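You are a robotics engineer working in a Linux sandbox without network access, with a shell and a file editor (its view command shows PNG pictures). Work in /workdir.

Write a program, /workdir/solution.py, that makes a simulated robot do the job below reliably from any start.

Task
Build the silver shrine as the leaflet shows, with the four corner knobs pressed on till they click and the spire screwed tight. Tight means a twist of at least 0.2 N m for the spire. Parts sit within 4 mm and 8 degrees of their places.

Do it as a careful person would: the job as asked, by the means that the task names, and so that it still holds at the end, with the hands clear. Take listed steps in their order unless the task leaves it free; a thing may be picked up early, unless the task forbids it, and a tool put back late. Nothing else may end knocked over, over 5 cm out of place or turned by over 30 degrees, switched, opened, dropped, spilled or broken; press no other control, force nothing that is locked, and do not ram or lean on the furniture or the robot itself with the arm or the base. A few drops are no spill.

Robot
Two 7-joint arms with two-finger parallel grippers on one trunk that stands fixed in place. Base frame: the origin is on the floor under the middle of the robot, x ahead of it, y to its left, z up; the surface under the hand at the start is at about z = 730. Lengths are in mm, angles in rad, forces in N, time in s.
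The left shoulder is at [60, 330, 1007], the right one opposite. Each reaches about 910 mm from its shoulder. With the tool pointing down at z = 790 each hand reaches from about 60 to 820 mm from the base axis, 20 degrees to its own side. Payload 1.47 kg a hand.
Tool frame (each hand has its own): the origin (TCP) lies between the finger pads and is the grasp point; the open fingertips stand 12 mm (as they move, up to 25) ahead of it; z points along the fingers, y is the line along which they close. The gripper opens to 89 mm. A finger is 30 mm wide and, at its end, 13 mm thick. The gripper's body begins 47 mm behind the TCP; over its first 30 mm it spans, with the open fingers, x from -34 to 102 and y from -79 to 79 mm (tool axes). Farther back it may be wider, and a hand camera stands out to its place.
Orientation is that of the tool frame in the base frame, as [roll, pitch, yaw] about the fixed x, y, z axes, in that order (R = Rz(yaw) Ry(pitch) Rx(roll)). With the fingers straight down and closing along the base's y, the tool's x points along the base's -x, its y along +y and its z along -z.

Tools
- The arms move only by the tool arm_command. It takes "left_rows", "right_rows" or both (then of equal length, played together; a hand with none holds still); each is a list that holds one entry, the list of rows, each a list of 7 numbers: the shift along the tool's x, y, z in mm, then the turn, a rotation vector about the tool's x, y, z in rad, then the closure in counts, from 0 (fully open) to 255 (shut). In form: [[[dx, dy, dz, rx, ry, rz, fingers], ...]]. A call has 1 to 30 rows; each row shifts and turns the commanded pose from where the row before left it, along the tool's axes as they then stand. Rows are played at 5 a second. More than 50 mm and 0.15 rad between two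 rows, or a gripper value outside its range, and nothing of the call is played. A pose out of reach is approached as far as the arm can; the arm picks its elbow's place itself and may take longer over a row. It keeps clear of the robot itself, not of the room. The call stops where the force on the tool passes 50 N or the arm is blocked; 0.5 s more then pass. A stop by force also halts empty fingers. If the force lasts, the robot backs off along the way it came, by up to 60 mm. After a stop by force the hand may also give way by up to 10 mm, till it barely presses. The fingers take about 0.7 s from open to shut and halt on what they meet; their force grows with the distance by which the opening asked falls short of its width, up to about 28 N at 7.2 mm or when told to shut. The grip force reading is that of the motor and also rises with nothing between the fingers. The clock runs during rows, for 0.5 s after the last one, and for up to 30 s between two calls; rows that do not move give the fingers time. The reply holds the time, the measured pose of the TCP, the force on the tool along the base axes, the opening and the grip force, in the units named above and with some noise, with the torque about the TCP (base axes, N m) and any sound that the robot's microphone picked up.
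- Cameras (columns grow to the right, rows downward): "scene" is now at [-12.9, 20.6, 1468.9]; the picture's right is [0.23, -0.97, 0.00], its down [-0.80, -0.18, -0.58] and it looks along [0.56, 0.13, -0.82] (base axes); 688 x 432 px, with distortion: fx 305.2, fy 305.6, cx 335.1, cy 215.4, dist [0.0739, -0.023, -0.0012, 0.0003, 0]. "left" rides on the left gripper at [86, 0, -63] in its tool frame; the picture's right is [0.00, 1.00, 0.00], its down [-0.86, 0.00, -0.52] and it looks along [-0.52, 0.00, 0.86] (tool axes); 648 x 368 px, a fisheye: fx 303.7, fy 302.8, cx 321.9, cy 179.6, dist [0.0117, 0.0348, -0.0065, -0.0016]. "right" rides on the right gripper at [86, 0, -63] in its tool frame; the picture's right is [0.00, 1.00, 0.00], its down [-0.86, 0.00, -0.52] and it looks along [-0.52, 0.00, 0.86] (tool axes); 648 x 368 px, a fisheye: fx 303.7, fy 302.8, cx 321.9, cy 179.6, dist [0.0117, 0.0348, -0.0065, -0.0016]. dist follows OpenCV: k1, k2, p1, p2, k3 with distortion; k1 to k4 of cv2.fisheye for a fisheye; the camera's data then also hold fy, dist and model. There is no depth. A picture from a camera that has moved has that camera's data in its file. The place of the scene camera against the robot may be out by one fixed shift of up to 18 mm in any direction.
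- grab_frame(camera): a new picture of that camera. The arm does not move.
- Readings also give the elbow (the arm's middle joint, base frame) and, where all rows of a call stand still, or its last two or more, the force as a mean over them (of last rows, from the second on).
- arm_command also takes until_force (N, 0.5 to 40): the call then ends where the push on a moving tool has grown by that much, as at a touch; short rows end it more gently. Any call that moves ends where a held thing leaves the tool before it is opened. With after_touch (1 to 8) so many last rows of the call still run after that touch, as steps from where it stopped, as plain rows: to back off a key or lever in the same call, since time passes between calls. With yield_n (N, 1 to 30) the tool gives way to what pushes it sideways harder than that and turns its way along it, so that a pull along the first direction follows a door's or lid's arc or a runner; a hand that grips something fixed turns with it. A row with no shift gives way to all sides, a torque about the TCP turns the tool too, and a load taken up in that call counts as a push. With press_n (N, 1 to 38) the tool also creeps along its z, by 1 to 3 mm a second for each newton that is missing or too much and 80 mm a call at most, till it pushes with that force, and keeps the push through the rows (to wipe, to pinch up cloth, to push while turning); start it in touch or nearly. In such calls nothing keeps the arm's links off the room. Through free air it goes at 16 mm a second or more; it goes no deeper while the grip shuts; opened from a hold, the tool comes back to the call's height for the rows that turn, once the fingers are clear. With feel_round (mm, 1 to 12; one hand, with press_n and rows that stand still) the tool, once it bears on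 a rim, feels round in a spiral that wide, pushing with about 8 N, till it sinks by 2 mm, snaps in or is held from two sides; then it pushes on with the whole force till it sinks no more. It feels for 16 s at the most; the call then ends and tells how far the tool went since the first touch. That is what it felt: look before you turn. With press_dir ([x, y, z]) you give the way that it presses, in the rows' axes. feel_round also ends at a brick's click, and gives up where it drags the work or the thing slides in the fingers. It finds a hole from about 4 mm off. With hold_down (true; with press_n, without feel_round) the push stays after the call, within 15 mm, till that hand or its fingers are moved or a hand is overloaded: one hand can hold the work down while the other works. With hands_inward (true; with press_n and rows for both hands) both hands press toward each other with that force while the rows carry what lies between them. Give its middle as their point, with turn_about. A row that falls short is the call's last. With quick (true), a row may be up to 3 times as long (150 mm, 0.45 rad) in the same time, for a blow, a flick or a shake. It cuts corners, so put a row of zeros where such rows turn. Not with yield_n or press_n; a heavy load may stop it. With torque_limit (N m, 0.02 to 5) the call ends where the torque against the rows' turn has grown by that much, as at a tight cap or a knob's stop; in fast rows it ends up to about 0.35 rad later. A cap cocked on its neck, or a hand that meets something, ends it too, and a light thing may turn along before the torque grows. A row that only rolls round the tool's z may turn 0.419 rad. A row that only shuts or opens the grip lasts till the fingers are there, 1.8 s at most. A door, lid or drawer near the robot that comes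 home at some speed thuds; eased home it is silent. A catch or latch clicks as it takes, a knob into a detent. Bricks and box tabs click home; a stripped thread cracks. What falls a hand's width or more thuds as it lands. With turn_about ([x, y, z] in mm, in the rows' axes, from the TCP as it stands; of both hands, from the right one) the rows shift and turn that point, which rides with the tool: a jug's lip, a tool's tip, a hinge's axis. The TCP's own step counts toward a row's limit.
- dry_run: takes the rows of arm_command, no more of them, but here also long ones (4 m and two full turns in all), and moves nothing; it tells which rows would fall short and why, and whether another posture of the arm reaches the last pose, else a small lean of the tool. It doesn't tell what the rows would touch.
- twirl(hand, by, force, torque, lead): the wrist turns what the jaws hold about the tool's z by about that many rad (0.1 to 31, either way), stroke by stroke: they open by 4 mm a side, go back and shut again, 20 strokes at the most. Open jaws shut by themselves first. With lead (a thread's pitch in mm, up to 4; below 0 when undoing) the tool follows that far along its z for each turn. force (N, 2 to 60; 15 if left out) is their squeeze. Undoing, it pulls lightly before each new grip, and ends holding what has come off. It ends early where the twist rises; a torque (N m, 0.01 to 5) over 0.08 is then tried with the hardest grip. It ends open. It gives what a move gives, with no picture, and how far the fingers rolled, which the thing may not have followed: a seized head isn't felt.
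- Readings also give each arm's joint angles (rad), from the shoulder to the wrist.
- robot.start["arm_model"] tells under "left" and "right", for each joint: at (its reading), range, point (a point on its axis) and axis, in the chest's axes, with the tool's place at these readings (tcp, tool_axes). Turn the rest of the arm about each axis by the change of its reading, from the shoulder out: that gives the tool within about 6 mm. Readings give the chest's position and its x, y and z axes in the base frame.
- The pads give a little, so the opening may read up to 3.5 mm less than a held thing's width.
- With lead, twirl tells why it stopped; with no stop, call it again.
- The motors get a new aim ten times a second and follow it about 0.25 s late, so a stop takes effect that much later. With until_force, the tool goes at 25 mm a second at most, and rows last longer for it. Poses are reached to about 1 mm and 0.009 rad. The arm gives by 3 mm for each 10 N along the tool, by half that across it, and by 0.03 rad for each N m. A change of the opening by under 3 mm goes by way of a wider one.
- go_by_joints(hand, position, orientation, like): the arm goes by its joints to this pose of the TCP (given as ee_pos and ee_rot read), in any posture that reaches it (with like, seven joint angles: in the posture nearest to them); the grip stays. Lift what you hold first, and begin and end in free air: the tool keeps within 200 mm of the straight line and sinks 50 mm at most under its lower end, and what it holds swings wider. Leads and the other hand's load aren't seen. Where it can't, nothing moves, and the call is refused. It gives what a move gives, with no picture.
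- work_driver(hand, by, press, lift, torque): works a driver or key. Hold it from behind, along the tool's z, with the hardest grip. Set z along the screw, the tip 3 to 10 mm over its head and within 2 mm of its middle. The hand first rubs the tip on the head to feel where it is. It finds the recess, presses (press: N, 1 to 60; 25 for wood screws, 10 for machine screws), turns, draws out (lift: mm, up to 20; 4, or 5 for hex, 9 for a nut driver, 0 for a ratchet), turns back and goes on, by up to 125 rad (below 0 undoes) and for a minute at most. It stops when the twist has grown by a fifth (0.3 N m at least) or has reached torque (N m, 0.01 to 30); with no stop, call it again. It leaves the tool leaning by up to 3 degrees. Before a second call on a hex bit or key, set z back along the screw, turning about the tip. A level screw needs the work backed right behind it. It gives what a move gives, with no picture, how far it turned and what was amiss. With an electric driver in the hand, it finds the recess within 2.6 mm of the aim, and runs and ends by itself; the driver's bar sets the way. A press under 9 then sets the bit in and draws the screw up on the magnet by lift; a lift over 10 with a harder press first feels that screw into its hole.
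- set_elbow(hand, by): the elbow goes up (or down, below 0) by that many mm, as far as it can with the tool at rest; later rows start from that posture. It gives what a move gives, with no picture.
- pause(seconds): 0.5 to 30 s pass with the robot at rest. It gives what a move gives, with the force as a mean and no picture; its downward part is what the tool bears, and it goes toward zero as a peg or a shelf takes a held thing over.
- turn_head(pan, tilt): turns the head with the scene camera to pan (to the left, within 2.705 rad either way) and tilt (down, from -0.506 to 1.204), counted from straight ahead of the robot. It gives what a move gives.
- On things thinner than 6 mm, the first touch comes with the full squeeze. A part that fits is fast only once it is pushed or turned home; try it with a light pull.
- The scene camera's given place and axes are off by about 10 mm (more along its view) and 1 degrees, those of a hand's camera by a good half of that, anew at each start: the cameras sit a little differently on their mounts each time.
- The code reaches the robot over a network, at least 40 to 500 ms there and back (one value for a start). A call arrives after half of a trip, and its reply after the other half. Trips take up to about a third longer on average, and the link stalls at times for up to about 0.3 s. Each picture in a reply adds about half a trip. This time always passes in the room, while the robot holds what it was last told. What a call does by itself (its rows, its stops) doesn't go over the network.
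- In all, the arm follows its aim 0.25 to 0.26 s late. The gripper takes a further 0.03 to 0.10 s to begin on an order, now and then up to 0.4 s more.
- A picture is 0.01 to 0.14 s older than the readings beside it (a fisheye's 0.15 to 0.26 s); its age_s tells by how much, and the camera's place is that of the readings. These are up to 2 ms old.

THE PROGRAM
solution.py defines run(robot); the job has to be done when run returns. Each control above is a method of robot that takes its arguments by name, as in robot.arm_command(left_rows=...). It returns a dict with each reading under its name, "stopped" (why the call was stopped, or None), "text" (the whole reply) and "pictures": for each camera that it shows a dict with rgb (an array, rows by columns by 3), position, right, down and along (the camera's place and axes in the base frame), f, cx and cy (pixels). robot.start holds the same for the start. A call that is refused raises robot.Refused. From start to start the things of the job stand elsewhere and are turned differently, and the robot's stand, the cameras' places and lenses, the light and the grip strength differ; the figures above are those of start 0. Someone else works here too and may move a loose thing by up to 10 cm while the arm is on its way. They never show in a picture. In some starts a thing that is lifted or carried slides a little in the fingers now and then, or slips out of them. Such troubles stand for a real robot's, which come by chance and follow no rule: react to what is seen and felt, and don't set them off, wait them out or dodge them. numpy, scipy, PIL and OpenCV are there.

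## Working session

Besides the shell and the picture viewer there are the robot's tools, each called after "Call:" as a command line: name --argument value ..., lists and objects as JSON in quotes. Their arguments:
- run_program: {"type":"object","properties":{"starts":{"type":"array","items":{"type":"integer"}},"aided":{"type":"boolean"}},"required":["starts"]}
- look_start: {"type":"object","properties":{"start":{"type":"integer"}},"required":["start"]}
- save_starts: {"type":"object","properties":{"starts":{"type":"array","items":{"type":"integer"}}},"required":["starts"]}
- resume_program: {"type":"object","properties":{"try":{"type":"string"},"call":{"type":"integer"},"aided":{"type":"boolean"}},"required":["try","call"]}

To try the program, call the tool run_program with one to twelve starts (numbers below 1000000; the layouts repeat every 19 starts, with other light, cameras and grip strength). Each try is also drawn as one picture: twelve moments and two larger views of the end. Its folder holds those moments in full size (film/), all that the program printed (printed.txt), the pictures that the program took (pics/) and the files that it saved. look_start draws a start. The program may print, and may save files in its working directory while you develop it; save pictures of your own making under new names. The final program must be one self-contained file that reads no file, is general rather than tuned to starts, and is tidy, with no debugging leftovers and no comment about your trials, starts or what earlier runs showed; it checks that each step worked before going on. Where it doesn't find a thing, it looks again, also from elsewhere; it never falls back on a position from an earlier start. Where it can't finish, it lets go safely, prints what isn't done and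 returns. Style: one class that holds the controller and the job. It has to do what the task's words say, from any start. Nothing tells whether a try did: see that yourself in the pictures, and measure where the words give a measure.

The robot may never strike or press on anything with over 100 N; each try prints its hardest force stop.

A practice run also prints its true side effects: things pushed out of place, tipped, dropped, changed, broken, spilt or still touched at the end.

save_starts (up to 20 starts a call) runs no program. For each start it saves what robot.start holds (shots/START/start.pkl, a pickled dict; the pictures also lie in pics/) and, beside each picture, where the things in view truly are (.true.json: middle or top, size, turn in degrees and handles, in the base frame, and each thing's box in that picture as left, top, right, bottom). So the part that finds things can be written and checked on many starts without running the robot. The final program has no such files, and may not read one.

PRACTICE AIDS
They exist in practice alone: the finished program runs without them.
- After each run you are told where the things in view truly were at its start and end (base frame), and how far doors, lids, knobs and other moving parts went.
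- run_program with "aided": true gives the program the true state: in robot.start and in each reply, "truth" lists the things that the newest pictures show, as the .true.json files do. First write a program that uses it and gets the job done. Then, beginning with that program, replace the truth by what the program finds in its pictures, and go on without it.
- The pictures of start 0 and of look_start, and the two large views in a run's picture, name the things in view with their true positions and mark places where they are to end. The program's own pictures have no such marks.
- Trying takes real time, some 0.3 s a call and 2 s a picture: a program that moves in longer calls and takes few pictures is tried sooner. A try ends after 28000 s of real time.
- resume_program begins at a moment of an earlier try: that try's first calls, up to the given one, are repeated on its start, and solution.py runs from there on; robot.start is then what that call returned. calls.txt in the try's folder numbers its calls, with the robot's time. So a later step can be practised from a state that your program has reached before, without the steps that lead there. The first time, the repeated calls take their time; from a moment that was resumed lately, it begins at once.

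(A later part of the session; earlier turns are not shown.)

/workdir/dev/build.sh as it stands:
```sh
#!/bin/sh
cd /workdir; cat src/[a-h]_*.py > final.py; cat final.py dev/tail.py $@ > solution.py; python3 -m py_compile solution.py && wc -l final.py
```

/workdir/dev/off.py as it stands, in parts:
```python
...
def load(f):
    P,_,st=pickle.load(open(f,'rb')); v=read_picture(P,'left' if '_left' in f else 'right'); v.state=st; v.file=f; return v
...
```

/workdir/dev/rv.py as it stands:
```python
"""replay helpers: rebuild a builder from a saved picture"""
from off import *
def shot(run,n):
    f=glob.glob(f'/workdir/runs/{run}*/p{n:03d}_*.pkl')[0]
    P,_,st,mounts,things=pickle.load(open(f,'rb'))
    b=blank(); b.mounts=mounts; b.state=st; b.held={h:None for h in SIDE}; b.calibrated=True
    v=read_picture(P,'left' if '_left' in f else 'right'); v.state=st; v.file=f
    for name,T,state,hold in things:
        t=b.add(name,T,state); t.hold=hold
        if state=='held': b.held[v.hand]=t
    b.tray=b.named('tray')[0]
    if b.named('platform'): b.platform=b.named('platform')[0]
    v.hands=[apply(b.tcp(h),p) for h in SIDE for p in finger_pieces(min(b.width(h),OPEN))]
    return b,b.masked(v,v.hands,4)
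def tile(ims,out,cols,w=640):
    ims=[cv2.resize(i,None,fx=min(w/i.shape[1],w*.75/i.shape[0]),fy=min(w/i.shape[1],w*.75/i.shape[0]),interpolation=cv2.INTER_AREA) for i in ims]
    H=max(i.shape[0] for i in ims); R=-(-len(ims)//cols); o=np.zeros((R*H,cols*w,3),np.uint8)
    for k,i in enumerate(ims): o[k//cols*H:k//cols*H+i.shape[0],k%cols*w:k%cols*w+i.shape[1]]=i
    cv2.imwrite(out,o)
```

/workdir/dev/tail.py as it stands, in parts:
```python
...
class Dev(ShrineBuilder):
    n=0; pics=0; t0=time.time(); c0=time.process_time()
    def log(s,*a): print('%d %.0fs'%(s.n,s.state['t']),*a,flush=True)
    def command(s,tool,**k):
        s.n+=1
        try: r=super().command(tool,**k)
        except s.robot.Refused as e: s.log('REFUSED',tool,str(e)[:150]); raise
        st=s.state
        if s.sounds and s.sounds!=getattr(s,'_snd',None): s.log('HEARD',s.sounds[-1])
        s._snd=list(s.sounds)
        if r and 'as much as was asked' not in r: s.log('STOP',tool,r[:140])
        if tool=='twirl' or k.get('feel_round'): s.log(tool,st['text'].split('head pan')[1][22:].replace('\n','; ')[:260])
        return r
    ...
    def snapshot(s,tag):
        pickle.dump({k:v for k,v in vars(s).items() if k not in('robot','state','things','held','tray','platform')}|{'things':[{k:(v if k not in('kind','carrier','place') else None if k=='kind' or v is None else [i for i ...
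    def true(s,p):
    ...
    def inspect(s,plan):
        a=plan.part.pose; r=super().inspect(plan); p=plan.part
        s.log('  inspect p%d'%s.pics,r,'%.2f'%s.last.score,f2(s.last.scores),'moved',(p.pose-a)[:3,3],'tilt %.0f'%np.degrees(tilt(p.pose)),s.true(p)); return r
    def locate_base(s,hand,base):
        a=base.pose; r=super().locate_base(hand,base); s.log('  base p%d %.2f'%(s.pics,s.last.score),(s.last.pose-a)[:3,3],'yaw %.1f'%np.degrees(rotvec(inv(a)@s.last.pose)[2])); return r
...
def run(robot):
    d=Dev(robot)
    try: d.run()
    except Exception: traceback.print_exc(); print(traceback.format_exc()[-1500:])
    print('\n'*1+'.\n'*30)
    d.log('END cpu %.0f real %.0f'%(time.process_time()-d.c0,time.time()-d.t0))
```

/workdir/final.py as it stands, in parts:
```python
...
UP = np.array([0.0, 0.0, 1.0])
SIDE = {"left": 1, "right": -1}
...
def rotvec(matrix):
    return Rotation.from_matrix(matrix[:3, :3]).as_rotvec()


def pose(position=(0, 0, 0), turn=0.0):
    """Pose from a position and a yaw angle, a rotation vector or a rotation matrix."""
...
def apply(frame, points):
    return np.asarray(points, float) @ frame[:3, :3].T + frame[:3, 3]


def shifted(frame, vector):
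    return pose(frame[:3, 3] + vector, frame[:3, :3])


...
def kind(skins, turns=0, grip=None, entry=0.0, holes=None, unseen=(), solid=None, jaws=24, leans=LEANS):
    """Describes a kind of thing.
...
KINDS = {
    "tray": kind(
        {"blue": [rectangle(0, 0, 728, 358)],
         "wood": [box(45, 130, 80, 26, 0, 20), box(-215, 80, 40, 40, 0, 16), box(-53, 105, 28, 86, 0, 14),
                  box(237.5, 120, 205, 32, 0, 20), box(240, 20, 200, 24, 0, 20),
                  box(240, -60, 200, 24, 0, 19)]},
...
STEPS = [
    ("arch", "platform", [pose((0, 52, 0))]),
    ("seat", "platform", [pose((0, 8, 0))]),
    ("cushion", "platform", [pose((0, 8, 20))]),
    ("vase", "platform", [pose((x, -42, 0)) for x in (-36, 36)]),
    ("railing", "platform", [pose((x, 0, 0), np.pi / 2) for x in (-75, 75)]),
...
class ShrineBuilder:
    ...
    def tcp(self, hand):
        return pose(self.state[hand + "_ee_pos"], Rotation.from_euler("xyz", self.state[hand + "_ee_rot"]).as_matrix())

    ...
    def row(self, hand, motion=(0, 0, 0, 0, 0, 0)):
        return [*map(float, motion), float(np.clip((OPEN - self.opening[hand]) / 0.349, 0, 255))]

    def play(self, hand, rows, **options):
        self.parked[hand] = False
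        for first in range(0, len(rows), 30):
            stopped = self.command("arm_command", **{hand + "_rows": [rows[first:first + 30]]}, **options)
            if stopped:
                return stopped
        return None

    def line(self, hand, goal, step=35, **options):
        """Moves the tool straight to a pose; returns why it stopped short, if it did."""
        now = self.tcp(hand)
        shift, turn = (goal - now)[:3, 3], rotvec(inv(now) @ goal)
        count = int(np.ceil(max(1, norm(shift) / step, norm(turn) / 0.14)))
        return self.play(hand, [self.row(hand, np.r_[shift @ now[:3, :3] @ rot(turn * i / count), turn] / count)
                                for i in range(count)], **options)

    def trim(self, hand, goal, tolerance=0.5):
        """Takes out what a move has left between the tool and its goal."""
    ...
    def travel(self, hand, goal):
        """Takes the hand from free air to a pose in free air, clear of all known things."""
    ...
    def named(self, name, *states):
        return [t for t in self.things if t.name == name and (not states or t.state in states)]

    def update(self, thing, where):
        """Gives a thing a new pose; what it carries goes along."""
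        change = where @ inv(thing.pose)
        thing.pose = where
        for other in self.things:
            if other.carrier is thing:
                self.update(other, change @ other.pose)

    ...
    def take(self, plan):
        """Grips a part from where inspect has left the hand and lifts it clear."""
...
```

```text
338 529s PLAN railing left cost 1.0 lean 0.00 spare 18 [ 436. -198.  764.] -> [75.  0.] cpu 72 real 539
350 550s   inspect p50 True 0.45 [0.19 0.58] moved [1. 0. 0.] tilt 0 true err [ 0.7  0.2 -0.2] tilt 0
365 569s   base p51 0.29 [ 1.  -0.   0.3] yaw -0.1
365 569s   held true err [ 0.6 -0.2 -0.5] tilt 0 w 3.9
369 575s   sink True [-0.2  0.4 -0.9] w 3.9
372 580s PLAN pillar right cost 0.4 lean 0.00 spare 18 [ 615. -226.  765.] -> [75. 52.] cpu 75 real 578
384 602s   inspect p53 True 0.28 [0.24 0.32] moved [ 0.2  0.2 -0. ] tilt 0 true err [0.5 0.7 0.2] tilt 0
400 623s   base p54 0.28 [-0.5  0.3 -0.2] yaw -0.0
400 623s   held true err [ 0.2 -0.2  0.8] tilt 0 w 18.9
404 629s   sink True [-0.4 -1.   0.9] w 18.9
407 634s PLAN pillar right cost 0.2 lean 0.00 spare 18 [ 616. -171.  765.] -> [ 75. -52.] cpu 79 real 617
418 649s   inspect p56 True 0.27 [0.35 0.19] moved [ 0.   0.3 -0. ] tilt 0 true err [0.2 0.7 0.2] tilt 0
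434 670s   base p57 0.29 [ 0.2 -0.2 -0.1] yaw -0.0
434 670s   held true err [-1.3 -0.1  0. ] tilt 0 w 18.8
440 679s   sink True [ 0.7 -1.   0.1] w 18.8
443 684s PLAN pillar right cost 0.4 lean 0.00 spare 18 [ 614. -281.  765.] -> [-75. -52.] cpu 81 real 655
454 698s   inspect p59 True 0.25 [0.22 0.28] moved [ 0.4  0.  -0. ] tilt 0 true err [-0.2  0.5  0.3] tilt 0
468 717s   base p60 0.27 [-0.2 -7.4  0.3] yaw 0.2
468 717s   held true err [ 0.1  0.4 -0.8] tilt 0 w 18.4
473 723s   sink False [ 0.4  0.1 14.4] w 18.4
479 729s   base p61 0.25 [-0.3  1.1  0.2] yaw -0.1
479 729s   held true err [ 0.7  0.9 -0.1] tilt 0 w 18.4
486 753s arm_command ]
487 754s   sink False [ 1.4  2.6 10.3] w 18.4
493 760s   base p62 0.27 [ 0.2 -0.4  0.2] yaw 0.1
493 760s   held true err [ 1.   1.7 -4. ] tilt 2 w 18.4
500 785s arm_command ]
501 786s   sink False [-0.3  2.1  6.5] w 18.4
Trouble: the pillar does not go in
Not done: the pillar does not go in

.
.
.
.
.
.
.
.
.
.
.
.
.
.
.
.
.
.
.
.
.
.
.
.
.
.
.
.
.
.

502 788s END cpu 84 real 771

start 108: the program ran to its end; ended at 835 s after 466 calls; force stops 0; side effects: sh pillar1 is still touched; picture: runs/020_start108/film.png
truly, at the start (base frame, mm): shrine platform middle [351.0, 52.0, 763.0], turned -90.0 degrees; pillar middle [522.0, -103.0, 820.0], turned -90.0 degrees; pillar middle [522.0, -158.0, 820.0], turned -90.0 degrees; pillar middle [522.0, -213.0, 820.0], turned -90.0 degrees; pillar middle [522.0, -268.0, 820.0], turned -90.0 degrees; railing middle [342.0, -133.0, 772.0], turned -90.0 degrees; railing middle [342.0, -243.0, 772.0], turned -90.0 degrees; red arch middle [532.0, 7.0, 802.0], turned -90.0 degrees; lotus seat middle [482.0, 267.0, 768.0], turned -90.0 degrees; velvet cushion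 middle [533.0, 399.0, 754.0], turned 106.0 degrees; little vase middle [480.0, 104.0, 769.0], turned -90.0 degrees; little vase middle [534.0, 104.0, 769.0], turned -90.0 degrees; canopy middle [322.0, 319.0, 788.0], turned -84.0 degrees; shrine dome middle [602.0, 312.0, 760.0], turned 9.0 degrees; gable middle [422.0, -133.0, 778.0], turned -90.0 degrees; gable middle [422.0, -243.0, 778.0], turned -90.0 degrees
truly, at the end (base frame, mm): shrine platform middle [351.0, 52.0, 763.0], turned -90.0 degrees; pillar middle [414.0, 127.0, 836.0], turned 0.0 degrees; pillar middle [309.0, -14.0, 880.0], turned -90.0 degrees; pillar middle [522.0, -213.0, 820.0], turned -90.0 degrees; pillar middle [522.0, -268.0, 820.0], turned -90.0 degrees; railing middle [362.0, -23.0, 788.0], turned 0.0 degrees; railing middle [362.0, 127.0, 788.0], turned 0.0 degrees; red arch middle [414.0, 52.0, 818.0], turned -90.0 degrees; lotus seat middle [370.0, 52.0, 788.0], turned 105.0 degrees; velvet cushion middle [369.0, 53.0, 810.0], turned 139.0 degrees; little vase middle [320.0, 16.0, 791.0], turned -60.0 degrees; little vase middle [320.0, 88.0, 791.0], turned -120.0 degrees; canopy middle [322.0, 319.0, 788.0], turned -84.0 degrees; shrine dome middle [602.0, 312.0, 760.0], turned 9.0 degrees; gable middle [422.0, -133.0, 778.0], turned -90.0 degrees; gable middle [422.0, -243.0, 778.0], turned -90.0 degrees
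 [-0.2 -0.   0.5] tilt 0
247 452s   base p42 0.25 [-0.1 -0.2 -0. ] yaw -0.0
247 452s   held true err [-0.6 -0.5  0.2] tilt 0 w 21.2
252 460s   sink True [0.  0.5 0.5] w 21.2
255 466s PLAN vase right cost 0.9 lean 0.00 spare 18 [479. 105. 759.] -> [ 36. -42.] cpu 64 real 482
267 491s   inspect p44 True 0.23 [0.38 0.14] moved [ 0.7 -1.  -0. ] tilt 0 true err [-0.2  0.2  0.5] tilt 0
284 516s   base p45 0.27 [ 0.1 -0.4 -0.4] yaw -0.1
284 516s   held true err [-0.4 -0.  -0.6] tilt 0 w 21.3
289 524s   sink True [-0.4  0.4 -0.1] w 21.3
292 530s PLAN railing right cost 0.7 lean 0.00 spare 18 [ 341. -133.  764.] -> [75.  0.] cpu 67 real 525
302 544s   inspect p47 True 0.40 [0.17 0.50] moved [ 1.1 -0.5  0. ] tilt 0 true err [ 0.  -0.2 -0.4] tilt 0
318 567s   base p48 0.33 [-0.2  0.3 -0.4] yaw 0.0
318 567s   held true err [ 0.5 -0.5 -0.8] tilt 0 w 3.7
324 577s   sink True [-0.1  0.5 -0.6] w 3.7
327 582s PLAN railing right cost 0.7 lean 0.00 spare 18 [ 341. -243.  764.] -> [-75.   0.] cpu 70 real 566
338 600s   inspect p50 True 0.40 [0.20 0.49] moved [ 1.1 -0.7  0. ] tilt 0 true err [-0.1 -0.4 -0.3] tilt 0
354 625s   base p51 0.30 [-0.3  0.4 -0. ] yaw 0.1
354 625s   held true err [-0.   0.3  0.2] tilt 0 w 4.1
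360 636s   sink True [-0.9  0.1 -0.5] w 4.1
363 641s PLAN pillar left cost 0.3 lean 0.00 spare 18 [ 521. -103.  765.] -> [-75.  52.] cpu 74 real 610
375 667s   inspect p53 True 0.31 [0.24 0.38] moved [ 0.9 -0.1 -0. ] tilt 0 true err [-0.2  0.1  0. ] tilt 0
392 694s   base p54 0.32 [ 0.2 -0.2  0. ] yaw -0.0
392 694s   held true err [-0.2  0.8 -0.3] tilt 0 w 18.8
398 705s   sink True [ 0.1  0.3 -0.3] w 18.8
401 710s PLAN pillar left cost 0.3 lean 0.00 spare 18 [ 521. -158.  765.] -> [ 75. -52.] cpu 78 real 660
412 728s   inspect p56 True 0.28 [0.20 0.35] moved [ 0.8  0.  -0. ] tilt 0 true err [-0.3  0.2  0. ] tilt 0
431 754s   base p57 0.31 [0.  6.6 0.1] yaw -0.0
431 754s   held true err [ 0.1 -0.2  0. ] tilt 1 w 19.0
437 763s   sink False [ 0.1 -0.5 15. ] w 19.0
443 770s   base p58 0.27 [-0.1 -0.5  0. ] yaw -0.0
443 770s   held true err [ 0.1 -0.   0.4] tilt 0 w 19.0
450 796s arm_command 
451 798s   sink False [-0.6  0.2 12.9] w 19.0
457 805s   base p59 0.26 [-0.3 -0.1  0. ] yaw 0.3
457 805s   held true err [ 0.8 -2.3 -2.3] tilt 3 w 19.0
464 831s arm_command 
465 833s   sink False [ 1.  -0.6 11.2] w 19.0
Trouble: the pillar does not go in
Not done: the pillar does not go in

.
.
.
.
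.
.
.
.
.
.
.
.
.
.
.
.
.
.
.
.
.
.
.
.
.
.
.
.
.
.

466 835s END cpu 81 real 784

start 109: the program ran to its end; ended at 909 s after 492 calls; force stops 0; side effects: sh pillar3 is still touched; picture: runs/020_start109/film.png
truly, at the start (base frame, mm): shrine platform middle [451.0, 102.0, 763.0], turned -90.0 degrees; pillar middle [622.0, -53.0, 820.0], turned -90.0 degrees; pillar middle [622.0, -108.0, 820.0], turned -90.0 degrees; pillar middle [622.0, -163.0, 820.0], turned -90.0 degrees; pillar middle [622.0, -218.0, 820.0], turned -90.0 degrees; railing middle [442.0, -83.0, 772.0], turned -90.0 degrees; railing middle [442.0, -193.0, 772.0], turned -90.0 degrees; red arch middle [632.0, 57.0, 802.0], turned -90.0 degrees; lotus seat middle [582.0, 317.0, 768.0], turned -90.0 degrees; velvet cushion middle [664.0, 337.0, 754.0], turned -122.0 degrees; little vase middle [580.0, 154.0, 769.0], turned -90.0 degrees; little vase middle [634.0, 154.0, 769.0], turned -90.0 degrees; canopy middle [412.0, 315.0, 788.0], turned -161.0 degrees; shrine dome middle [535.0, 490.0, 759.0], turned -149.0 degrees; gable middle [522.0, -83.0, 778.0], turned -90.0 degrees; gable middle [522.0, -193.0, 778.0], turned -90.0 degrees
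truly, at the end (base frame, mm): shrine platform middle [451.0, 102.0, 763.0], turned -90.0 degrees; pillar middle [514.0, 177.0, 836.0], turned 0.0 degrees; pillar middle [622.0, -108.0, 820.0], turned -90.0 degrees; pillar middle [514.0, 27.0, 836.0], turned 179.0 degrees; pillar middle [410.0, 169.0, 879.0], turned 0.0 degrees; railing middle [462.0, 27.0, 788.0], turned 0.0 degrees; railing middle [462.0, 177.0, 788.0], turned 0.0 degrees; red arch middle [514.0, 102.0, 818.0], turned -90.0 degrees; lotus seat middle [470.0, 102.0, 788.0], turned 90.0 degrees; velvet cushion middle [469.0, 103.0, 810.0], turned -166.0 degrees; little vase middle [420.0, 138.0, 791.0], turned -164.0 degrees; little vase middle [420.0, 66.0, 791.0], turned 164.0 degrees; canopy middle [412.0, 315.0, 788.0], turned -161.0 degrees; shrine dome middle [535.0, 490.0, 759.0], turned -148.0 degrees; gable middle [522.0, -83.0, 778.0], turned -90.0 degrees; gable middle [522.0, -193.0, 778.0], turned -90.0 degrees
 true err [ 0.7 -0.2  0.7] tilt 0
285 524s   base p45 0.24 [ 0.3 -2.4 -0.2] yaw 0.1
285 524s   held true err [ 0.5 -1.  -0.3] tilt 1 w 21.2
289 531s   sink True [ 0.2  0.3 -0. ] w 21.2
292 536s PLAN railing right cost 0.7 lean 0.00 spare 18 [442. -82. 765.] -> [75.  0.] cpu 69 real 575
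304 561s   inspect p47 True 0.31 [0.22 0.39] moved [ 0.4 -0.7  0. ] tilt 0 true err [-0.1  0.3  0. ] tilt 0
316 579s   base p48 0.34 [-1.5 -0.   0.4] yaw -0.2
316 579s   held true err [-0.4  0.2 -0.4] tilt 0 w 3.8
322 590s   sink True [-0.1  0.4 -1.2] w 3.8
325 595s PLAN railing right cost 0.7 lean 0.00 spare 18 [ 441. -192.  765.] -> [-75.   0.] cpu 71 real 619
336 613s   inspect p50 True 0.31 [0.19 0.43] moved [ 0.8 -1.   0. ] tilt 0 true err [0.2 0.  0.2] tilt 0
353 640s   base p51 0.31 [ 0.5 -0.1 -0.1] yaw -0.1
353 640s   held true err [-0.1  0.1  0.4] tilt 0 w 4.0
358 649s   sink True [-0.4  0.1 -0.4] w 4.0
361 655s PLAN pillar left cost 0.3 lean 0.00 spare 18 [622. -52. 765.] -> [-75.  52.] cpu 75 real 667
373 681s   inspect p53 True 0.30 [0.25 0.34] moved [ 1.2 -0.5 -0. ] tilt 0 true err [0.8 0.4 0.4] tilt 0
387 705s   base p54 0.28 [ 0.9 -0.  -0.2] yaw 0.2
387 705s   held true err [-0.2  0.5  0.6] tilt 1 w 18.9
393 715s   sink True [0.5 1.2 0.6] w 18.9
396 721s PLAN pillar right cost 0.4 lean 0.00 spare 18 [ 621. -162.  766.] -> [75. 52.] cpu 79 real 718
408 747s   inspect p56 True 0.26 [0.24 0.29] moved [ 0.4 -0.8 -0. ] tilt 0 true err [-0.1  0.1  0.5] tilt 0
424 772s   base p57 0.31 [-1.   0.5 -0.1] yaw -0.1
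424 772s   held true err [ 0.   0.5 -0.1] tilt 1 w 18.8
430 783s   sink True [-0.4 -0.1 -0.1] w 18.8
433 789s PLAN pillar right cost 0.2 lean 0.00 spare 18 [ 621. -217.  766.] -> [-75. -52.] cpu 82 real 767
444 806s   inspect p59 True 0.26 [0.33 0.21] moved [ 0.6 -0.7 -0. ] tilt 0 true err [0.1 0.3 0.6] tilt 0
458 829s   base p60 0.33 [ 0.3 -7.2  0.1] yaw 0.1
458 829s   held true err [-0.8 -0.8  3.3] tilt 0 w 18.5
463 836s   sink False [ 0.5  0.5 18.2] w 18.5
469 843s   base p61 0.30 [-0.4  0.8  0.1] yaw 0.0
469 843s   held true err [ 0.5 -0.6  2.9] tilt 1 w 18.5
476 869s arm_command 
477 871s   sink False [-0.9  1.3 14.5] w 18.5
483 878s   base p62 0.30 [-0.2 -0.2  0.1] yaw -0.2
483 878s   held true err [ 0.4  0.8 -0. ] tilt 2 w 18.5
490 905s arm_command 
491 906s   sink False [ 0.8  0.2 11. ] w 18.5
Trouble: the pillar does not go in
Not done: the pillar does not go in

.
.
.
.
.
.
.
.
.
.
.
.
.
.
.
.
.
.
.
.
.
.
.
.
.
.
.
.
.
.

492 908s END cpu 85 real 911

start 110: the program ran to its end; ended at 827 s after 443 calls; force stops 0; side effects: sh pillar3 is still touched; picture: runs/020_start110/film.png
truly, at the start (base frame, mm): shrine platform middle [342.0, 112.0, 763.0], turned -90.0 degrees; pillar middle [514.0, -42.0, 820.0], turned -90.0 degrees; pillar middle [515.0, -97.0, 820.0], turned -90.0 degrees; pillar middle [515.0, -152.0, 820.0], turned -90.0 degrees; pillar middle [515.0, -207.0, 820.0], turned -90.0 degrees; railing middle [334.0, -73.0, 772.0], turned -90.0 degrees; railing middle [335.0, -183.0, 772.0], turned -90.0 degrees; red arch middle [524.0, 68.0, 802.0], turned -90.0 degrees; lotus seat middle [472.0, 327.0, 768.0], turned -90.0 degrees; velvet cushion middle [538.0, 231.0, 754.0], turned 63.0 degrees; little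 vase middle [471.0, 165.0, 769.0], turned -90.0 degrees; little vase middle [525.0, 165.0, 769.0], turned -90.0 degrees; canopy middle [304.0, 311.0, 788.0], turned -173.0 degrees; shrine dome middle [462.0, 422.0, 766.0], turned -90.0 degrees; gable middle [414.0, -73.0, 778.0], turned -90.0 degrees; gable middle [415.0, -183.0, 778.0], turned -90.0 degrees
truly, at the end (base frame, mm): shrine platform middle [342.0, 112.0, 763.0], turned -90.0 degrees; pillar middle [514.0, -42.0, 820.0], turned -90.0 degrees; pillar middle [515.0, -97.0, 820.0], turned -90.0 degrees; pillar middle [405.0, 187.0, 836.0], turned 0.0 degrees; pillar middle [301.0, 175.0, 883.0], turned 0.0 degrees; railing middle [353.0, 187.0, 788.0], turned 0.0 degrees; railing middle [354.0, 37.0, 788.0], turned 0.0 degrees; red arch middle [405.0, 112.0, 818.0], turned -89.0 degrees; lotus seat middle [362.0, 112.0, 788.0], turned 90.0 degrees; velvet cushion middle [362.0, 111.0, 810.0], turned 97.0 degrees; little vase middle [312.0, 75.0, 791.0], turned -44.0 degrees; little vase middle [311.0, 147.0, 791.0], turned -135.0 degrees; canopy middle [304.0, 311.0, 788.0], turned -173.0 degrees; shrine dome middle [462.0, 422.0, 766.0], turned -90.0 degrees; gable middle [414.0, -73.0, 778.0], turned -90.0 degrees; gable middle [415.0, -183.0, 778.0], turned -90.0 degrees
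err [-0.4  0.7  0.5] tilt 0
238 452s   base p41 0.28 [-0.2 -0.1 -0. ] yaw -0.1
238 452s   held true err [-0.3  0.7 -0.3] tilt 0 w 21.2
243 460s   sink True [ 0.5 -0.  -0.4] w 21.2
246 466s PLAN vase right cost 0.9 lean 0.00 spare 18 [470. 165. 759.] -> [ 36. -42.] cpu 68 real 476
258 492s   inspect p43 True 0.37 [0.45 0.26] moved [ 1.  -0.4 -0. ] tilt 0 true err [-0.3 -0.3  0.6] tilt 0
274 516s   base p44 0.28 [ 0.9 -0.5 -0.4] yaw -0.0
274 516s   held true err [ 0.1 -0.1 -1.4] tilt 0 w 20.9
277 523s   sink True [-0.   0.4 -0.8] w 20.9
280 528s PLAN railing right cost 0.6 lean 0.00 spare 18 [333. -74. 764.] -> [-75.   0.] cpu 71 real 520
290 543s   inspect p46 True 0.45 [0.20 0.57] moved [ 1.8 -0.3  0. ] tilt 0 true err [ 0.7 -0.8 -0.1] tilt 0
306 567s   base p47 0.36 [-0.9  0.5  0.1] yaw 0.1
306 567s   held true err [-0.2  0.2 -0. ] tilt 0 w 4.0
312 578s   sink True [-0.3  0.3 -0.8] w 4.0
315 583s PLAN railing right cost 0.7 lean 0.00 spare 18 [ 333. -184.  764.] -> [75.  0.] cpu 73 real 563
326 601s   inspect p49 True 0.45 [0.24 0.55] moved [ 1.6 -0.4  0. ] tilt 0 true err [ 0.  -0.9 -0.1] tilt 0
338 620s   base p50 0.28 [ 0.   0.1 -0.4] yaw 0.0
338 620s   held true err [ 0.4 -0.4 -0.3] tilt 0 w 4.0
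344 630s   sink True [-0.9  0.1  0.1] w 4.0
347 635s PLAN pillar left cost 0.2 lean 0.00 spare 18 [ 513. -153.  765.] -> [-75.  52.] cpu 77 real 603
359 660s   inspect p52 True 0.28 [0.18 0.37] moved [ 1.1  0.9 -0. ] tilt 0 true err [-0.6  0.2  0.2] tilt 0
375 685s   base p53 0.32 [-0.2 -0.4  0. ] yaw 0.0
375 685s   held true err [-0.5 -0.7  0.5] tilt 1 w 18.9
381 695s   sink True [-0.   0.4  0.8] w 18.9
384 701s PLAN pillar right cost 0.1 lean 0.00 spare 18 [ 514. -208.  765.] -> [-75. -52.] cpu 80 real 648
396 724s   inspect p55 True 0.22 [0.30 0.15] moved [ 1.6 -0.1 -0. ] tilt 0 true err [ 0.1 -0.8  0.3] tilt 0
413 749s   base p56 0.28 [ 0.3 -6.8  0. ] yaw -0.0
413 749s   held true err [-0.1 -0.5  0.1] tilt 0 w 18.8
418 757s   sink False [ 0.3 -0.2 15.4] w 18.8
424 765s   base p57 0.25 [0.3 0.6 0. ] yaw 0.1
424 765s   held true err [ 0.5  0.  -0. ] tilt 1 w 18.8
431 791s arm_command 
432 793s   sink False [ 2.6  1.  12.4] w 18.8
438 800s   base p58 0.26 [-0.3 -0.7  0. ] yaw -0.1
438 800s   held true err [ 0.2  2.8 -2.8] tilt 4 w 18.8
441 822s arm_command 
442 824s   sink False [0.9 0.1 9. ] w 18.8
Trouble: the pillar does not go in
Not done: the pillar does not go in

.
.
.
.
.
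.
.
.
.
.
.
.
.
.
.
.
.
.
.
.
.
.
.
.
.
.
.
.
.
.

443 826s END cpu 84 real 777

start 111: the program ran to its end; ended at 824 s after 467 calls; force stops 0; side effects: sh pillar0 is still touched; picture: runs/020_start111/film.png
truly, at the start (base frame, mm): shrine platform middle [444.0, -15.0, 763.0], turned -89.0 degrees; pillar middle [667.0, -181.0, 820.0], turned -90.0 degrees; pillar middle [667.0, -236.0, 820.0], turned -90.0 degrees; pillar middle [668.0, -291.0, 820.0], turned -90.0 degrees; pillar middle [668.0, -346.0, 820.0], turned -90.0 degrees; railing middle [487.0, -212.0, 772.0], turned -90.0 degrees; railing middle [488.0, -322.0, 772.0], turned -90.0 degrees; red arch middle [677.0, -71.0, 802.0], turned -90.0 degrees; lotus seat middle [625.0, 188.0, 768.0], turned -90.0 degrees; velvet cushion middle [596.0, -66.0, 754.0], turned -16.0 degrees; little vase middle [624.0, 26.0, 769.0], turned -90.0 degrees; little vase middle [678.0, 26.0, 769.0], turned -90.0 degrees; canopy middle [466.0, 248.0, 788.0], turned 2.0 degrees; shrine dome middle [673.0, 285.0, 766.0], turned 177.0 degrees; gable middle [567.0, -212.0, 778.0], turned -90.0 degrees; gable middle [568.0, -322.0, 778.0], turned -90.0 degrees
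truly, at the end (base frame, mm): shrine platform middle [444.0, -15.0, 763.0], turned -89.0 degrees; pillar middle [401.0, 53.0, 884.0], turned 1.0 degrees; pillar middle [508.0, -89.0, 836.0], turned -179.0 degrees; pillar middle [668.0, -291.0, 820.0], turned -90.0 degrees; pillar middle [668.0, -346.0, 820.0], turned -90.0 degrees; railing middle [456.0, -89.0, 788.0], turned 1.0 degrees; railing middle [454.0, 60.0, 788.0], turned 1.0 degrees; red arch middle [507.0, -14.0, 818.0], turned -89.0 degrees; lotus seat middle [463.0, -14.0, 788.0], turned 106.0 degrees; velvet cushion middle [464.0, -14.0, 810.0], turned -63.0 degrees; little vase middle [414.0, -51.0, 791.0], turned -105.0 degrees; little vase middle [413.0, 21.0, 791.0], turned -119.0 degrees; canopy middle [466.0, 248.0, 788.0], turned 2.0 degrees; shrine dome middle [673.0, 285.0, 766.0], turned 177.0 degrees; gable middle [567.0, -212.0, 778.0], turned -90.0 degrees; gable middle [568.0, -322.0, 778.0], turned -90.0 degrees
nk False [0.1 0.1 6.6] w 21.3
252 455s   base p42 0.21 [-0.1  0.1 -0. ] yaw 0.0
252 455s   held true err [-0.8  0.4 -0.3] tilt 2 w 21.3
257 463s   sink True [-0.   0.1  0.2] w 21.3
260 468s PLAN vase right cost 0.2 lean 0.00 spare 18 [623.  26. 759.] -> [ 36. -42.] cpu 70 real 503
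272 493s   inspect p44 True 0.34 [0.29 0.39] moved [ 1.3 -0.4  0. ] tilt 0 true err [-0.1  0.1  0.7] tilt 0
286 513s   base p45 0.22 [ 0.7 -0.1 -0.1] yaw -0.1
286 513s   held true err [ 0.3  0.3 -0.3] tilt 1 w 21.3
292 522s   sink True [ 0.4 -0.5  0.1] w 21.3
295 528s PLAN railing right cost 0.8 lean 0.00 spare 18 [ 486. -322.  765.] -> [-75.   0.] cpu 73 real 547
305 543s   inspect p47 True 0.40 [0.21 0.51] moved [ 1.3 -0.   0. ] tilt 0 true err [-0.5 -0.1  0.3] tilt 0
322 568s   base p48 0.38 [-0.1  0.1 -0.3] yaw 0.1
322 568s   held true err [0.1 0.5 0. ] tilt 0 w 4.0
328 577s   sink True [ 0.3 -0.6 -0.2] w 4.0
331 582s PLAN railing left cost 1.0 lean 0.00 spare 18 [ 486. -212.  765.] -> [75.  0.] cpu 76 real 586
343 606s   inspect p50 True 0.36 [0.21 0.48] moved [ 0.5 -0.   0. ] tilt 0 true err [-0.8 -0.2  0.2] tilt 0
359 631s   base p51 0.39 [-0.7  0.3  0.1] yaw -0.0
359 631s   held true err [ 0.2  0.1 -0. ] tilt 0 w 4.2
365 641s   sink True [-0.3  0.1 -0.7] w 4.2
368 646s PLAN pillar right cost 0.4 lean 0.00 spare 18 [ 666. -236.  765.] -> [75. 52.] cpu 79 real 632
380 669s   inspect p53 True 0.28 [0.23 0.33] moved [ 0.9  0.2 -0. ] tilt 0 true err [-0.2  0.   0.5] tilt 0
397 695s   base p54 0.24 [ 0.5 -0.1 -0.2] yaw -0.1
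397 695s   held true err [-0.  -0.   0.6] tilt 1 w 18.8
403 704s   sink True [0.5 0.7 0.6] w 18.8
406 709s PLAN pillar right cost 0.2 lean 0.00 spare 18 [ 666. -181.  765.] -> [-75. -52.] cpu 83 real 677
417 726s   inspect p56 True 0.28 [0.38 0.19] moved [ 0.8  0.1 -0. ] tilt 0 true err [-0.6 -0.1  0.4] tilt 0
434 749s   base p57 0.33 [-0.3 -7.6  0.2] yaw -0.1
434 749s   held true err [ 0.2 -0.1 -0.1] tilt 1 w 18.7
438 755s   sink False [ 0.3  0.1 14.6] w 18.7
444 761s   base p58 0.31 [0.5 0.7 0.1] yaw 0.3
444 761s   held true err [ 0.2 -0.3 -0.2] tilt 0 w 18.7
451 787s arm_command ]
452 788s   sink False [-0.8 -0.5 10.9] w 18.7
458 795s   base p59 0.29 [-0.3  0.4  0.1] yaw -0.1
458 795s   held true err [ 0.6 -0.  -3.4] tilt 2 w 18.7
465 820s arm_command ]
466 822s   sink False [0.9 1.6 7.2] w 18.7
Trouble: the pillar does not go in
Not done: the pillar does not go in

.
.
.
.
.
.
.
.
.
.
.
.
.
.
.
.
.
.
.
.
.
.
.
.
.
.
.
.
.
.

467 824s END cpu 86 real 792
```

```bash
cd /workdir; for s in 100 101 102 103 104 105 106 107 108 109 110 111; do echo "== $s"; python3 - runs/020_start$s/printed.txt <<'E'
import sys,re
cur=''
for l in open(sys.argv[1]):
    l=l.strip()
    if 'PLAN' in l: cur=l.split()[3]+l.split()[4][0]
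    n=[float(x) for x in re.findall(r'-?\d+\.\d*',(re.findall(r'\[([^\]]*)\]',l) or [''])[-1])]
    big=n and max(map(abs,n))>2.4
    if 'true?' in l or 'HEARD thud' in l or 'Trouble' in l or 'SKIP' in l or 'REFUSED' in l or 'False' in l and 'inspect' in l or (big and ('held' in l or 'base' in l or 'inspect' in l)) or ('sink False' in l and 'pillar' not in cur): print(' ',cur,re.sub(r' +',' ',l)[:130])
E
done
```

```text
== 100
  pillarr 475 759s base p62 0.28 [-0.3 -7.2 0.2] yaw 0.1
  pillarr Trouble: the pillar does not go in
== 101
  seatl 165 322s sink False [-0. -0.3 9.9] w 55.8
  cushionl 214 412s base p39 0.41 [-3.8 7.7 -0.2] yaw -1.1
  pillarr 430 774s held true err [-0. -0.1 2.5] tilt 0 w 18.7
  knobl 571 1041s inspect p71 False 0.23 [0.35 0.36 0.01] moved [0. 0. 0.] tilt 0
  knobl 597 1106s HEARD thud
  knobl Trouble: the left hand was stopped on its way: stopped in row 5 (left hand): the held thing left the tool; the commanded pose is n
  knobl Trouble: a knob did not click
== 102
  knobr 644 1045s sink False [0.4 0.6 7.7] w 18.1
  knobr 656 1067s sink False [2.7 3.1 7.2] w 18.1
  knobr 668 1087s sink False [-1. 2.6 7.4] w 18.1
  knobr Trouble: the knob does not go in
== 103
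  vasel 233 377s base p40 0.21 [-0.3 2.8 0.1] yaw -0.1
  vasel 239 385s sink False [-0.5 -0.3 8.9] w 21.2
  vasel 282 457s sink False [-0.8 1.1 8.6] w 21.0
  vasel 288 464s base p45 0.20 [-5.2 0. -0.2] yaw -0.1
  railingr 331 527s sink False [-0.6 0. 9.9] w 3.7
  railingr 374 588s sink False [ 0.4 0.2 10.3] w 4.1
  pillarr 484 748s base p62 0.25 [-0.7 -6.4 0.1] yaw 0.1
  pillarr 510 796s held true err [-0.5 2. -2.7] tilt 2 w 18.9
  pillarr Trouble: the pillar does not go in
== 104
  archr 129 233s sink False [ 0.2 0.5 11. ] w 3.9
  cushionl 214 357s sink False [1. 0.5 3.1] w 44.8
  vasel 258 433s base p43 0.22 [-5.4 4. -0.5] yaw -0.6
  vasel 264 441s sink False [-0.2 0.5 4.9] w 20.6
  pillarr 488 769s base p62 0.22 [-0.5 -6.6 0.2] yaw -0.0
  pillarr 497 780s held true err [ 0.1 -0.6 2.9] tilt 1 w 18.6
  pillarr Trouble: the pillar does not go in
== 105
  seatl 160 279s HEARD thud
  seatl Trouble: the left hand was stopped on its way: stopped (left hand): the held thing left the tool; the commanded pose is now the me
  seatl 188 324s SKIP no way for seat
  cushionl 222 387s HEARD thud
  cushionl Trouble: the left hand was stopped on its way: stopped (left hand): the held thing left the tool; the commanded pose is now the me
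  cushionl 224 390s SKIP again
  vasel 258 450s SKIP no way for vase
  railingr 295 516s SKIP no way for railing
  pillarr 392 666s base p57 0.21 [-0.1 -5.7 0.1] yaw 0.3
  pillarr Trouble: the pillar does not go in
== 106
  seatl 166 330s sink False [-0.5 -0.3 8.7] w 55.5
  railingr 359 656s sink False [-0.6 0.3 10.3] w 3.7
  pillarr 399 722s base p55 0.11 [-3. -2.1 0. ] yaw -1.9
  pillarr Trouble: the platform is not where it was
== 107
  vaser 287 462s sink False [ 0.1 -0.5 7.6] w 21.2
  pillarr 468 717s base p60 0.27 [-0.2 -7.4 0.3] yaw 0.2
  pillarr 493 760s held true err [ 1. 1.7 -4. ] tilt 2 w 18.4
  pillarr Trouble: the pillar does not go in
== 108
  archr 131 256s sink False [ 0.3 0.6 10.6] w 3.7
  pillarl 431 754s base p57 0.31 [0. 6.6 0.1] yaw -0.0
  pillarl Trouble: the pillar does not go in
== 109
  seatl 138 285s inspect p32 True 0.14 [0.10 0.17] moved [ 2.2 1.6 -0. ] tilt 0 true err [ 2. 2.5 -0. ] tilt 0
  seatl 160 321s sink False [-0.4 0.7 12.5] w 55.7
  vasel 238 449s base p41 0.25 [0.2 2.9 0. ] yaw -0.1
  vasel 244 458s sink False [-0.2 -0.1 9.7] w 21.4
  pillarr 458 829s base p60 0.33 [ 0.3 -7.2 0.1] yaw 0.1
  pillarr 458 829s held true err [-0.8 -0.8 3.3] tilt 0 w 18.5
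  pillarr 469 843s held true err [ 0.5 -0.6 2.9] tilt 1 w 18.5
  pillarr Trouble: the pillar does not go in
== 110
  pillarr 413 749s base p56 0.28 [ 0.3 -6.8 0. ] yaw -0.0
  pillarr 438 800s held true err [ 0.2 2.8 -2.8] tilt 4 w 18.8
  pillarr Trouble: the pillar does not go in
== 111
  vasel 246 448s sink False [0.1 0.1 6.6] w 21.3
  pillarr 434 749s base p57 0.33 [-0.3 -7.6 0.2] yaw -0.1
  pillarr 458 795s held true err [ 0.6 -0. -3.4] tilt 2 w 18.7
  pillarr Trouble: the pillar does not go in
```

```bash
cd /workdir && grep -v "^\.$" runs/020_start105/printed.txt | sed -n 4,22p | cut -c1-170; sed -n '140,161p;205,223p' runs/020_start105/calls.txt | awk '{printf "%s:%s:%s ",$1,$2,substr($4,1,3)}'; echo; sed -n '584,598p' runs/020_start101/calls.txt | awk '{printf "%s:%s:%s ",$1,$2,substr($4,1,3)}'; ls runs/020_start105/film; head -3 runs/020_start105/calls.txt
```

```text
97 153s found canopy [392 342 746] t0; cushion [652 368 738] t21; dome [526 242 746] t0; spire [625 125 745] t0; knob [ 307 -301  730] t0; knob [ 366 -291  730] t0; knob 
97 153s PLAN arch right cost 0.4 lean 0.00 spare 18 [582.  57. 765.] -> [ 0. 52.] cpu 49 real 256
109 204s   inspect p30 True 0.43 [0.36 0.45] moved [-0.2  0.2 -0. ] tilt 0 true err [-0.1  0.1  0.7] tilt 0
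125 224s   base p31 0.32 [ 0.2  0.4 -0.1] yaw 0.0
125 224s   held true err [0.2 0.1 0.2] tilt 0 w 4.1
131 232s   sink True [ 0.2 -0.9  0.2] w 4.1
134 238s PLAN seat left cost 1.4 lean 0.00 spare 18 [532. 317. 761.] -> [0. 8.] cpu 52 real 319
146 260s   inspect p33 True 0.22 [0.22 0.22] moved [-0.6 -0.7  0. ] tilt 0 true err [-0.3 -0.8  0. ] tilt 0
160 279s HEARD thud
160 279s STOP go_by_joints stopped (left hand): the held thing left the tool; the commanded pose is now the measured one
Trouble: the left hand was stopped on its way: stopped (left hand): the held thing left the tool; the commanded pose is now the measured one
188 324s found seat [427 110 795] t25;
188 324s SKIP no way for seat
188 324s PLAN cushion left cost 2.8 lean 0.20 spare 18 [652. 368. 738.] -> [0. 8.] cpu 67 real 424
206 365s   inspect p42 True 0.49 [0.49 0.53 0.46] moved [-0.6 -0.7  1.2] tilt 25 true err [ 0.1 -0.5  0.7] tilt 25
222 387s HEARD thud
222 387s STOP go_by_joints stopped (left hand): the held thing left the tool; the commanded pose is now the measured one
Trouble: the left hand was stopped on its way: stopped (left hand): the held thing left the tool; the commanded pose is now the measured one
224 390s SKIP again
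140:253.6:arm 141:254.7:pau 142:254.8:gra 143:257.7:go_ 144:258.7:arm 145:259.9:pau 146:260.0:gra 147:261.3:arm 148:262.4:pau 149:263.3:arm 150:265.8:arm 151:266.6:arm 152:267.5:arm 153:268.3:arm 154:269.1:arm 155:270.7:arm 156:271.9:pau 157:273.5:arm 158:274.5:arm 159:276.3:arm 160:279.0:go_ 161:280.2:arm 205:364.9:pau 206:365.1:gra 207:366.5:arm 208:367.6:pau 209:368.6:arm 210:369.4:arm 211:370.3:arm 212:371.1:arm 213:373.6:arm 214:374.4:arm 215:375.4:arm 216:376.2:arm 217:377.8:arm 218:378.9:pau 219:380.6:arm 220:381.8:arm 221:384.0:arm 222:387.1:go_ 223:388.4:arm 
584:1087.2:gra 585:1089.0:arm 586:1090.3:pau 587:1091.4:arm 588:1094.1:arm 589:1095.1:arm 590:1096.2:arm 591:1097.2:arm 592:1098.2:arm 593:1099.6:arm 594:1100.9:pau 595:1102.7:arm 596:1103.9:arm 597:1106.5:arm 598:1108.0:arm 00_0s.png
01_28s.png
02_65s.png
03_89s.png
04_116s.png
05_147s.png
06_229s.png
07_290s.png
08_359s.png
09_450s.png
10_560s.png
11_684s.png
1 2.6 s go_by_joints
2 3.4 s arm_command
3 6.7 s go_by_joints
```

```bash
cd /workdir/dev && cat > r1.py <<'E'
from rv import *
ims=[]
for r,n in (('020_start105',36),('020_start105',37),('020_start105',45),('020_start101',71),('020_start101',74),('020_start101',92)):
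    b,v=shot(r,n); ims.append(v.rgb[:,:,::-1])
tile(ims,'/tmp/a.png',3,648)
E
python3 r1.py
```

```text
(no output)
```

View /tmp/a.png

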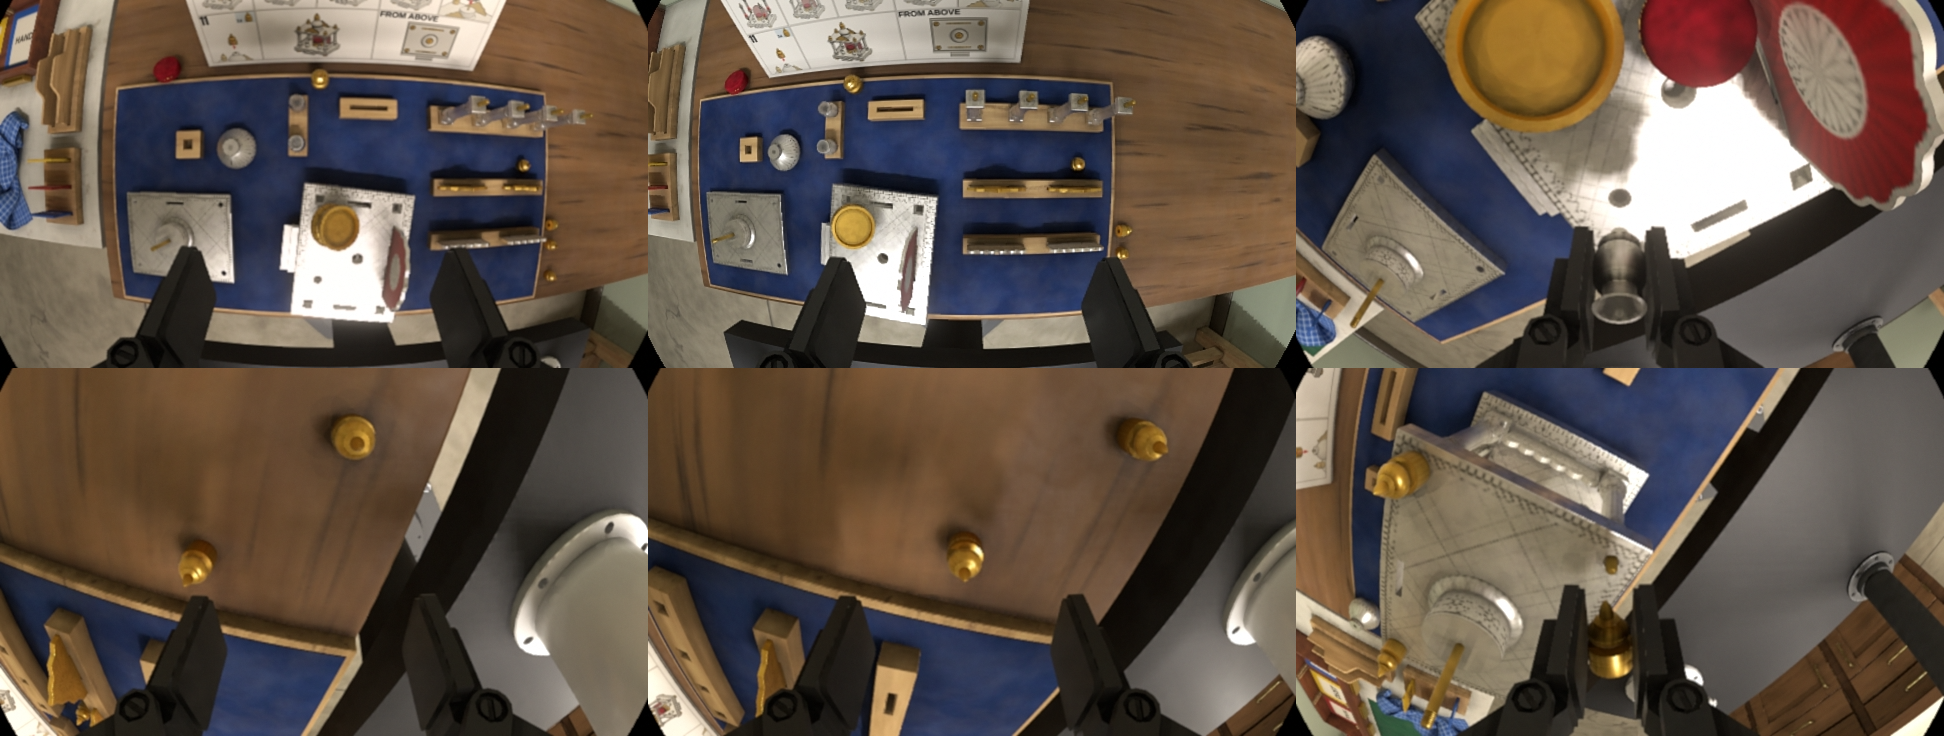

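```bash
cd /workdir && python3 - <<'E'
p='dev/tail.py'; s=open(p).read()
s=s.replace("    def log(s,*a): print('%d %.0fs'%(s.n,s.state['t']),*a,flush=True)","""    def log(s,*a):
        with open('log.txt','a') as f: print('%d %.0fs'%(s.n,s.state['t']),*a,file=f)
    @classmethod
    def restore(c,robot,path):
        d=pickle.load(open(path,'rb')); s=c.__new__(c); T=d.pop('things'); vars(s).update(d); s.robot=robot; s.state=dict(robot.start); s.held={h:None for h in SIDE}
        s.things=[Record(**t) for t in T]
        for t in s.things:
            t.kind=KINDS[t.name]; t.carrier=None if t.carrier is None else s.things[t.carrier]
            if getattr(t,'place',None) is not None: t.place=[p for n,_,P in STEPS if n==t.name for p in P if np.allclose(p,t.place)][0]
        s.tray=s.named('tray')[0]; s.platform=s.named('platform')[0]; return s""")
s=s.replace("""    print('\\n'*1+'.\\n'*30)\n""","")
s=s.replace("vars(s).items() if k not in('robot','state','things','held','tray','platform')","vars(s).items() if k not in('robot','state','things','held','tray','platform','last')")
open(p,'w').write(s)
E
cat > dev/x1.py <<'E'
def run(robot):
    d=Dev.restore(robot,'/workdir/runs/020_start107/snap_256_vase.pkl' if 0 else SNAP); 
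    name='vase'; places=[p for n,_,P in STEPS if n==name for p in P]; free=[p for p in places if not any(t.place is p for t in d.named(name,'mounted'))]
    plan=d.plan(d.named(name,'racked'),d.platform,free); d.inspect(plan); d.take(plan)
    hand,part,base=plan.hand,plan.part,plan.base; e=part.kind.entry
    d.travel(hand,shifted(base.pose@plan.target@inv(part.hold),(e+25)*UP))
    def F(): return np.array(d.state[hand+'_force'])
    k=0
    for off in (1.0,1.6):
      for strat in ('plain12','press','yield','pressyield','dither','feel2'):
        k+=1; m=d.locate_base(hand,base)
        goal=pose(apply(m,plan.target[:3,3]),(base.pose@plan.target)[:3,:3])@inv(part.hold)
        o=off*np.array([np.cos(k*2.4),np.sin(k*2.4),0]); g=shifted(goal,o)
        d.line(hand,shifted(g,(e+4)*UP),step=8); d.trim(hand,shifted(g,(e+4)*UP),0.3)
        d.line(hand,shifted(g,-7*UP),step=2,until_force=4); a=(d.tcp(hand)-goal)[:3,3]; f=F(); t=d.state['t']; down=(-d.tcp(hand)[2,:3]).tolist(); r=None
        try:
          if a[2]>2.5:
            if strat=='plain12': r=d.line(hand,shifted(d.tcp(hand),-(a[2]+6)*UP),step=1.5,until_force=12)
            if strat=='press': r=d.play(hand,[d.row(hand)]*10,press_n=10,press_dir=down)
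            if strat=='yield': r=d.line(hand,shifted(d.tcp(hand),-(a[2]+6)*UP),step=1.5,until_force=10,yield_n=1.5)
            if strat=='pressyield': r=d.play(hand,[d.row(hand)]*12,press_n=8,press_dir=down,yield_n=1)
            if strat=='dither':
                P=np.array([[0,0]]+[[1.0*np.cos(i*np.pi/4),1.0*np.sin(i*np.pi/4)] for i in range(16)]+[[0,0],[0,0]]); r=d.play(hand,[d.row(hand,(*q,0,0,0,0)) for q in np.diff(P,axis=0)],press_n=6,press_dir=down)
            if strat=='feel2': r=d.play(hand,[d.row(hand)]*2,press_n=8,feel_round=2,press_dir=down)
        except robot.Refused as x: r='REF '+str(x)[:80]
        d.log('X',strat,'off',o[:2],'first',a,'F',f,'then',(d.tcp(hand)-goal)[:3,3],'F',F(),'tilt %.1f'%np.degrees(norm(rotvec(inv(goal)@d.tcp(hand)))),'%.1fs'%(d.state['t']-t),str(r)[:60])
        d.line(hand,shifted(d.tcp(hand),(e+6)*UP),step=3); d.line(hand,shifted(goal,(e+25)*UP),step=8)
E
ls runs/020_start107/snap*; 
```

```text
runs/020_start107/snap_134_seat.pkl
runs/020_start107/snap_172_cushion.pkl
runs/020_start107/snap_214_vase.pkl
runs/020_start107/snap_251_vase.pkl
runs/020_start107/snap_303_railing.pkl
runs/020_start107/snap_338_railing.pkl
runs/020_start107/snap_372_pillar.pkl
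runs/020_start107/snap_407_pillar.pkl
runs/020_start107/snap_443_pillar.pkl
runs/020_start107/snap_97_arch.pkl
```

```bash
cd /workdir && sed -i "s#'/workdir/runs/020_start107/snap_256_vase.pkl' if 0 else SNAP#'/workdir/runs/020_start107/snap_214_vase.pkl'#" dev/x1.py && sh dev/build.sh dev/x1.py
```

```text
1200 final.py
```

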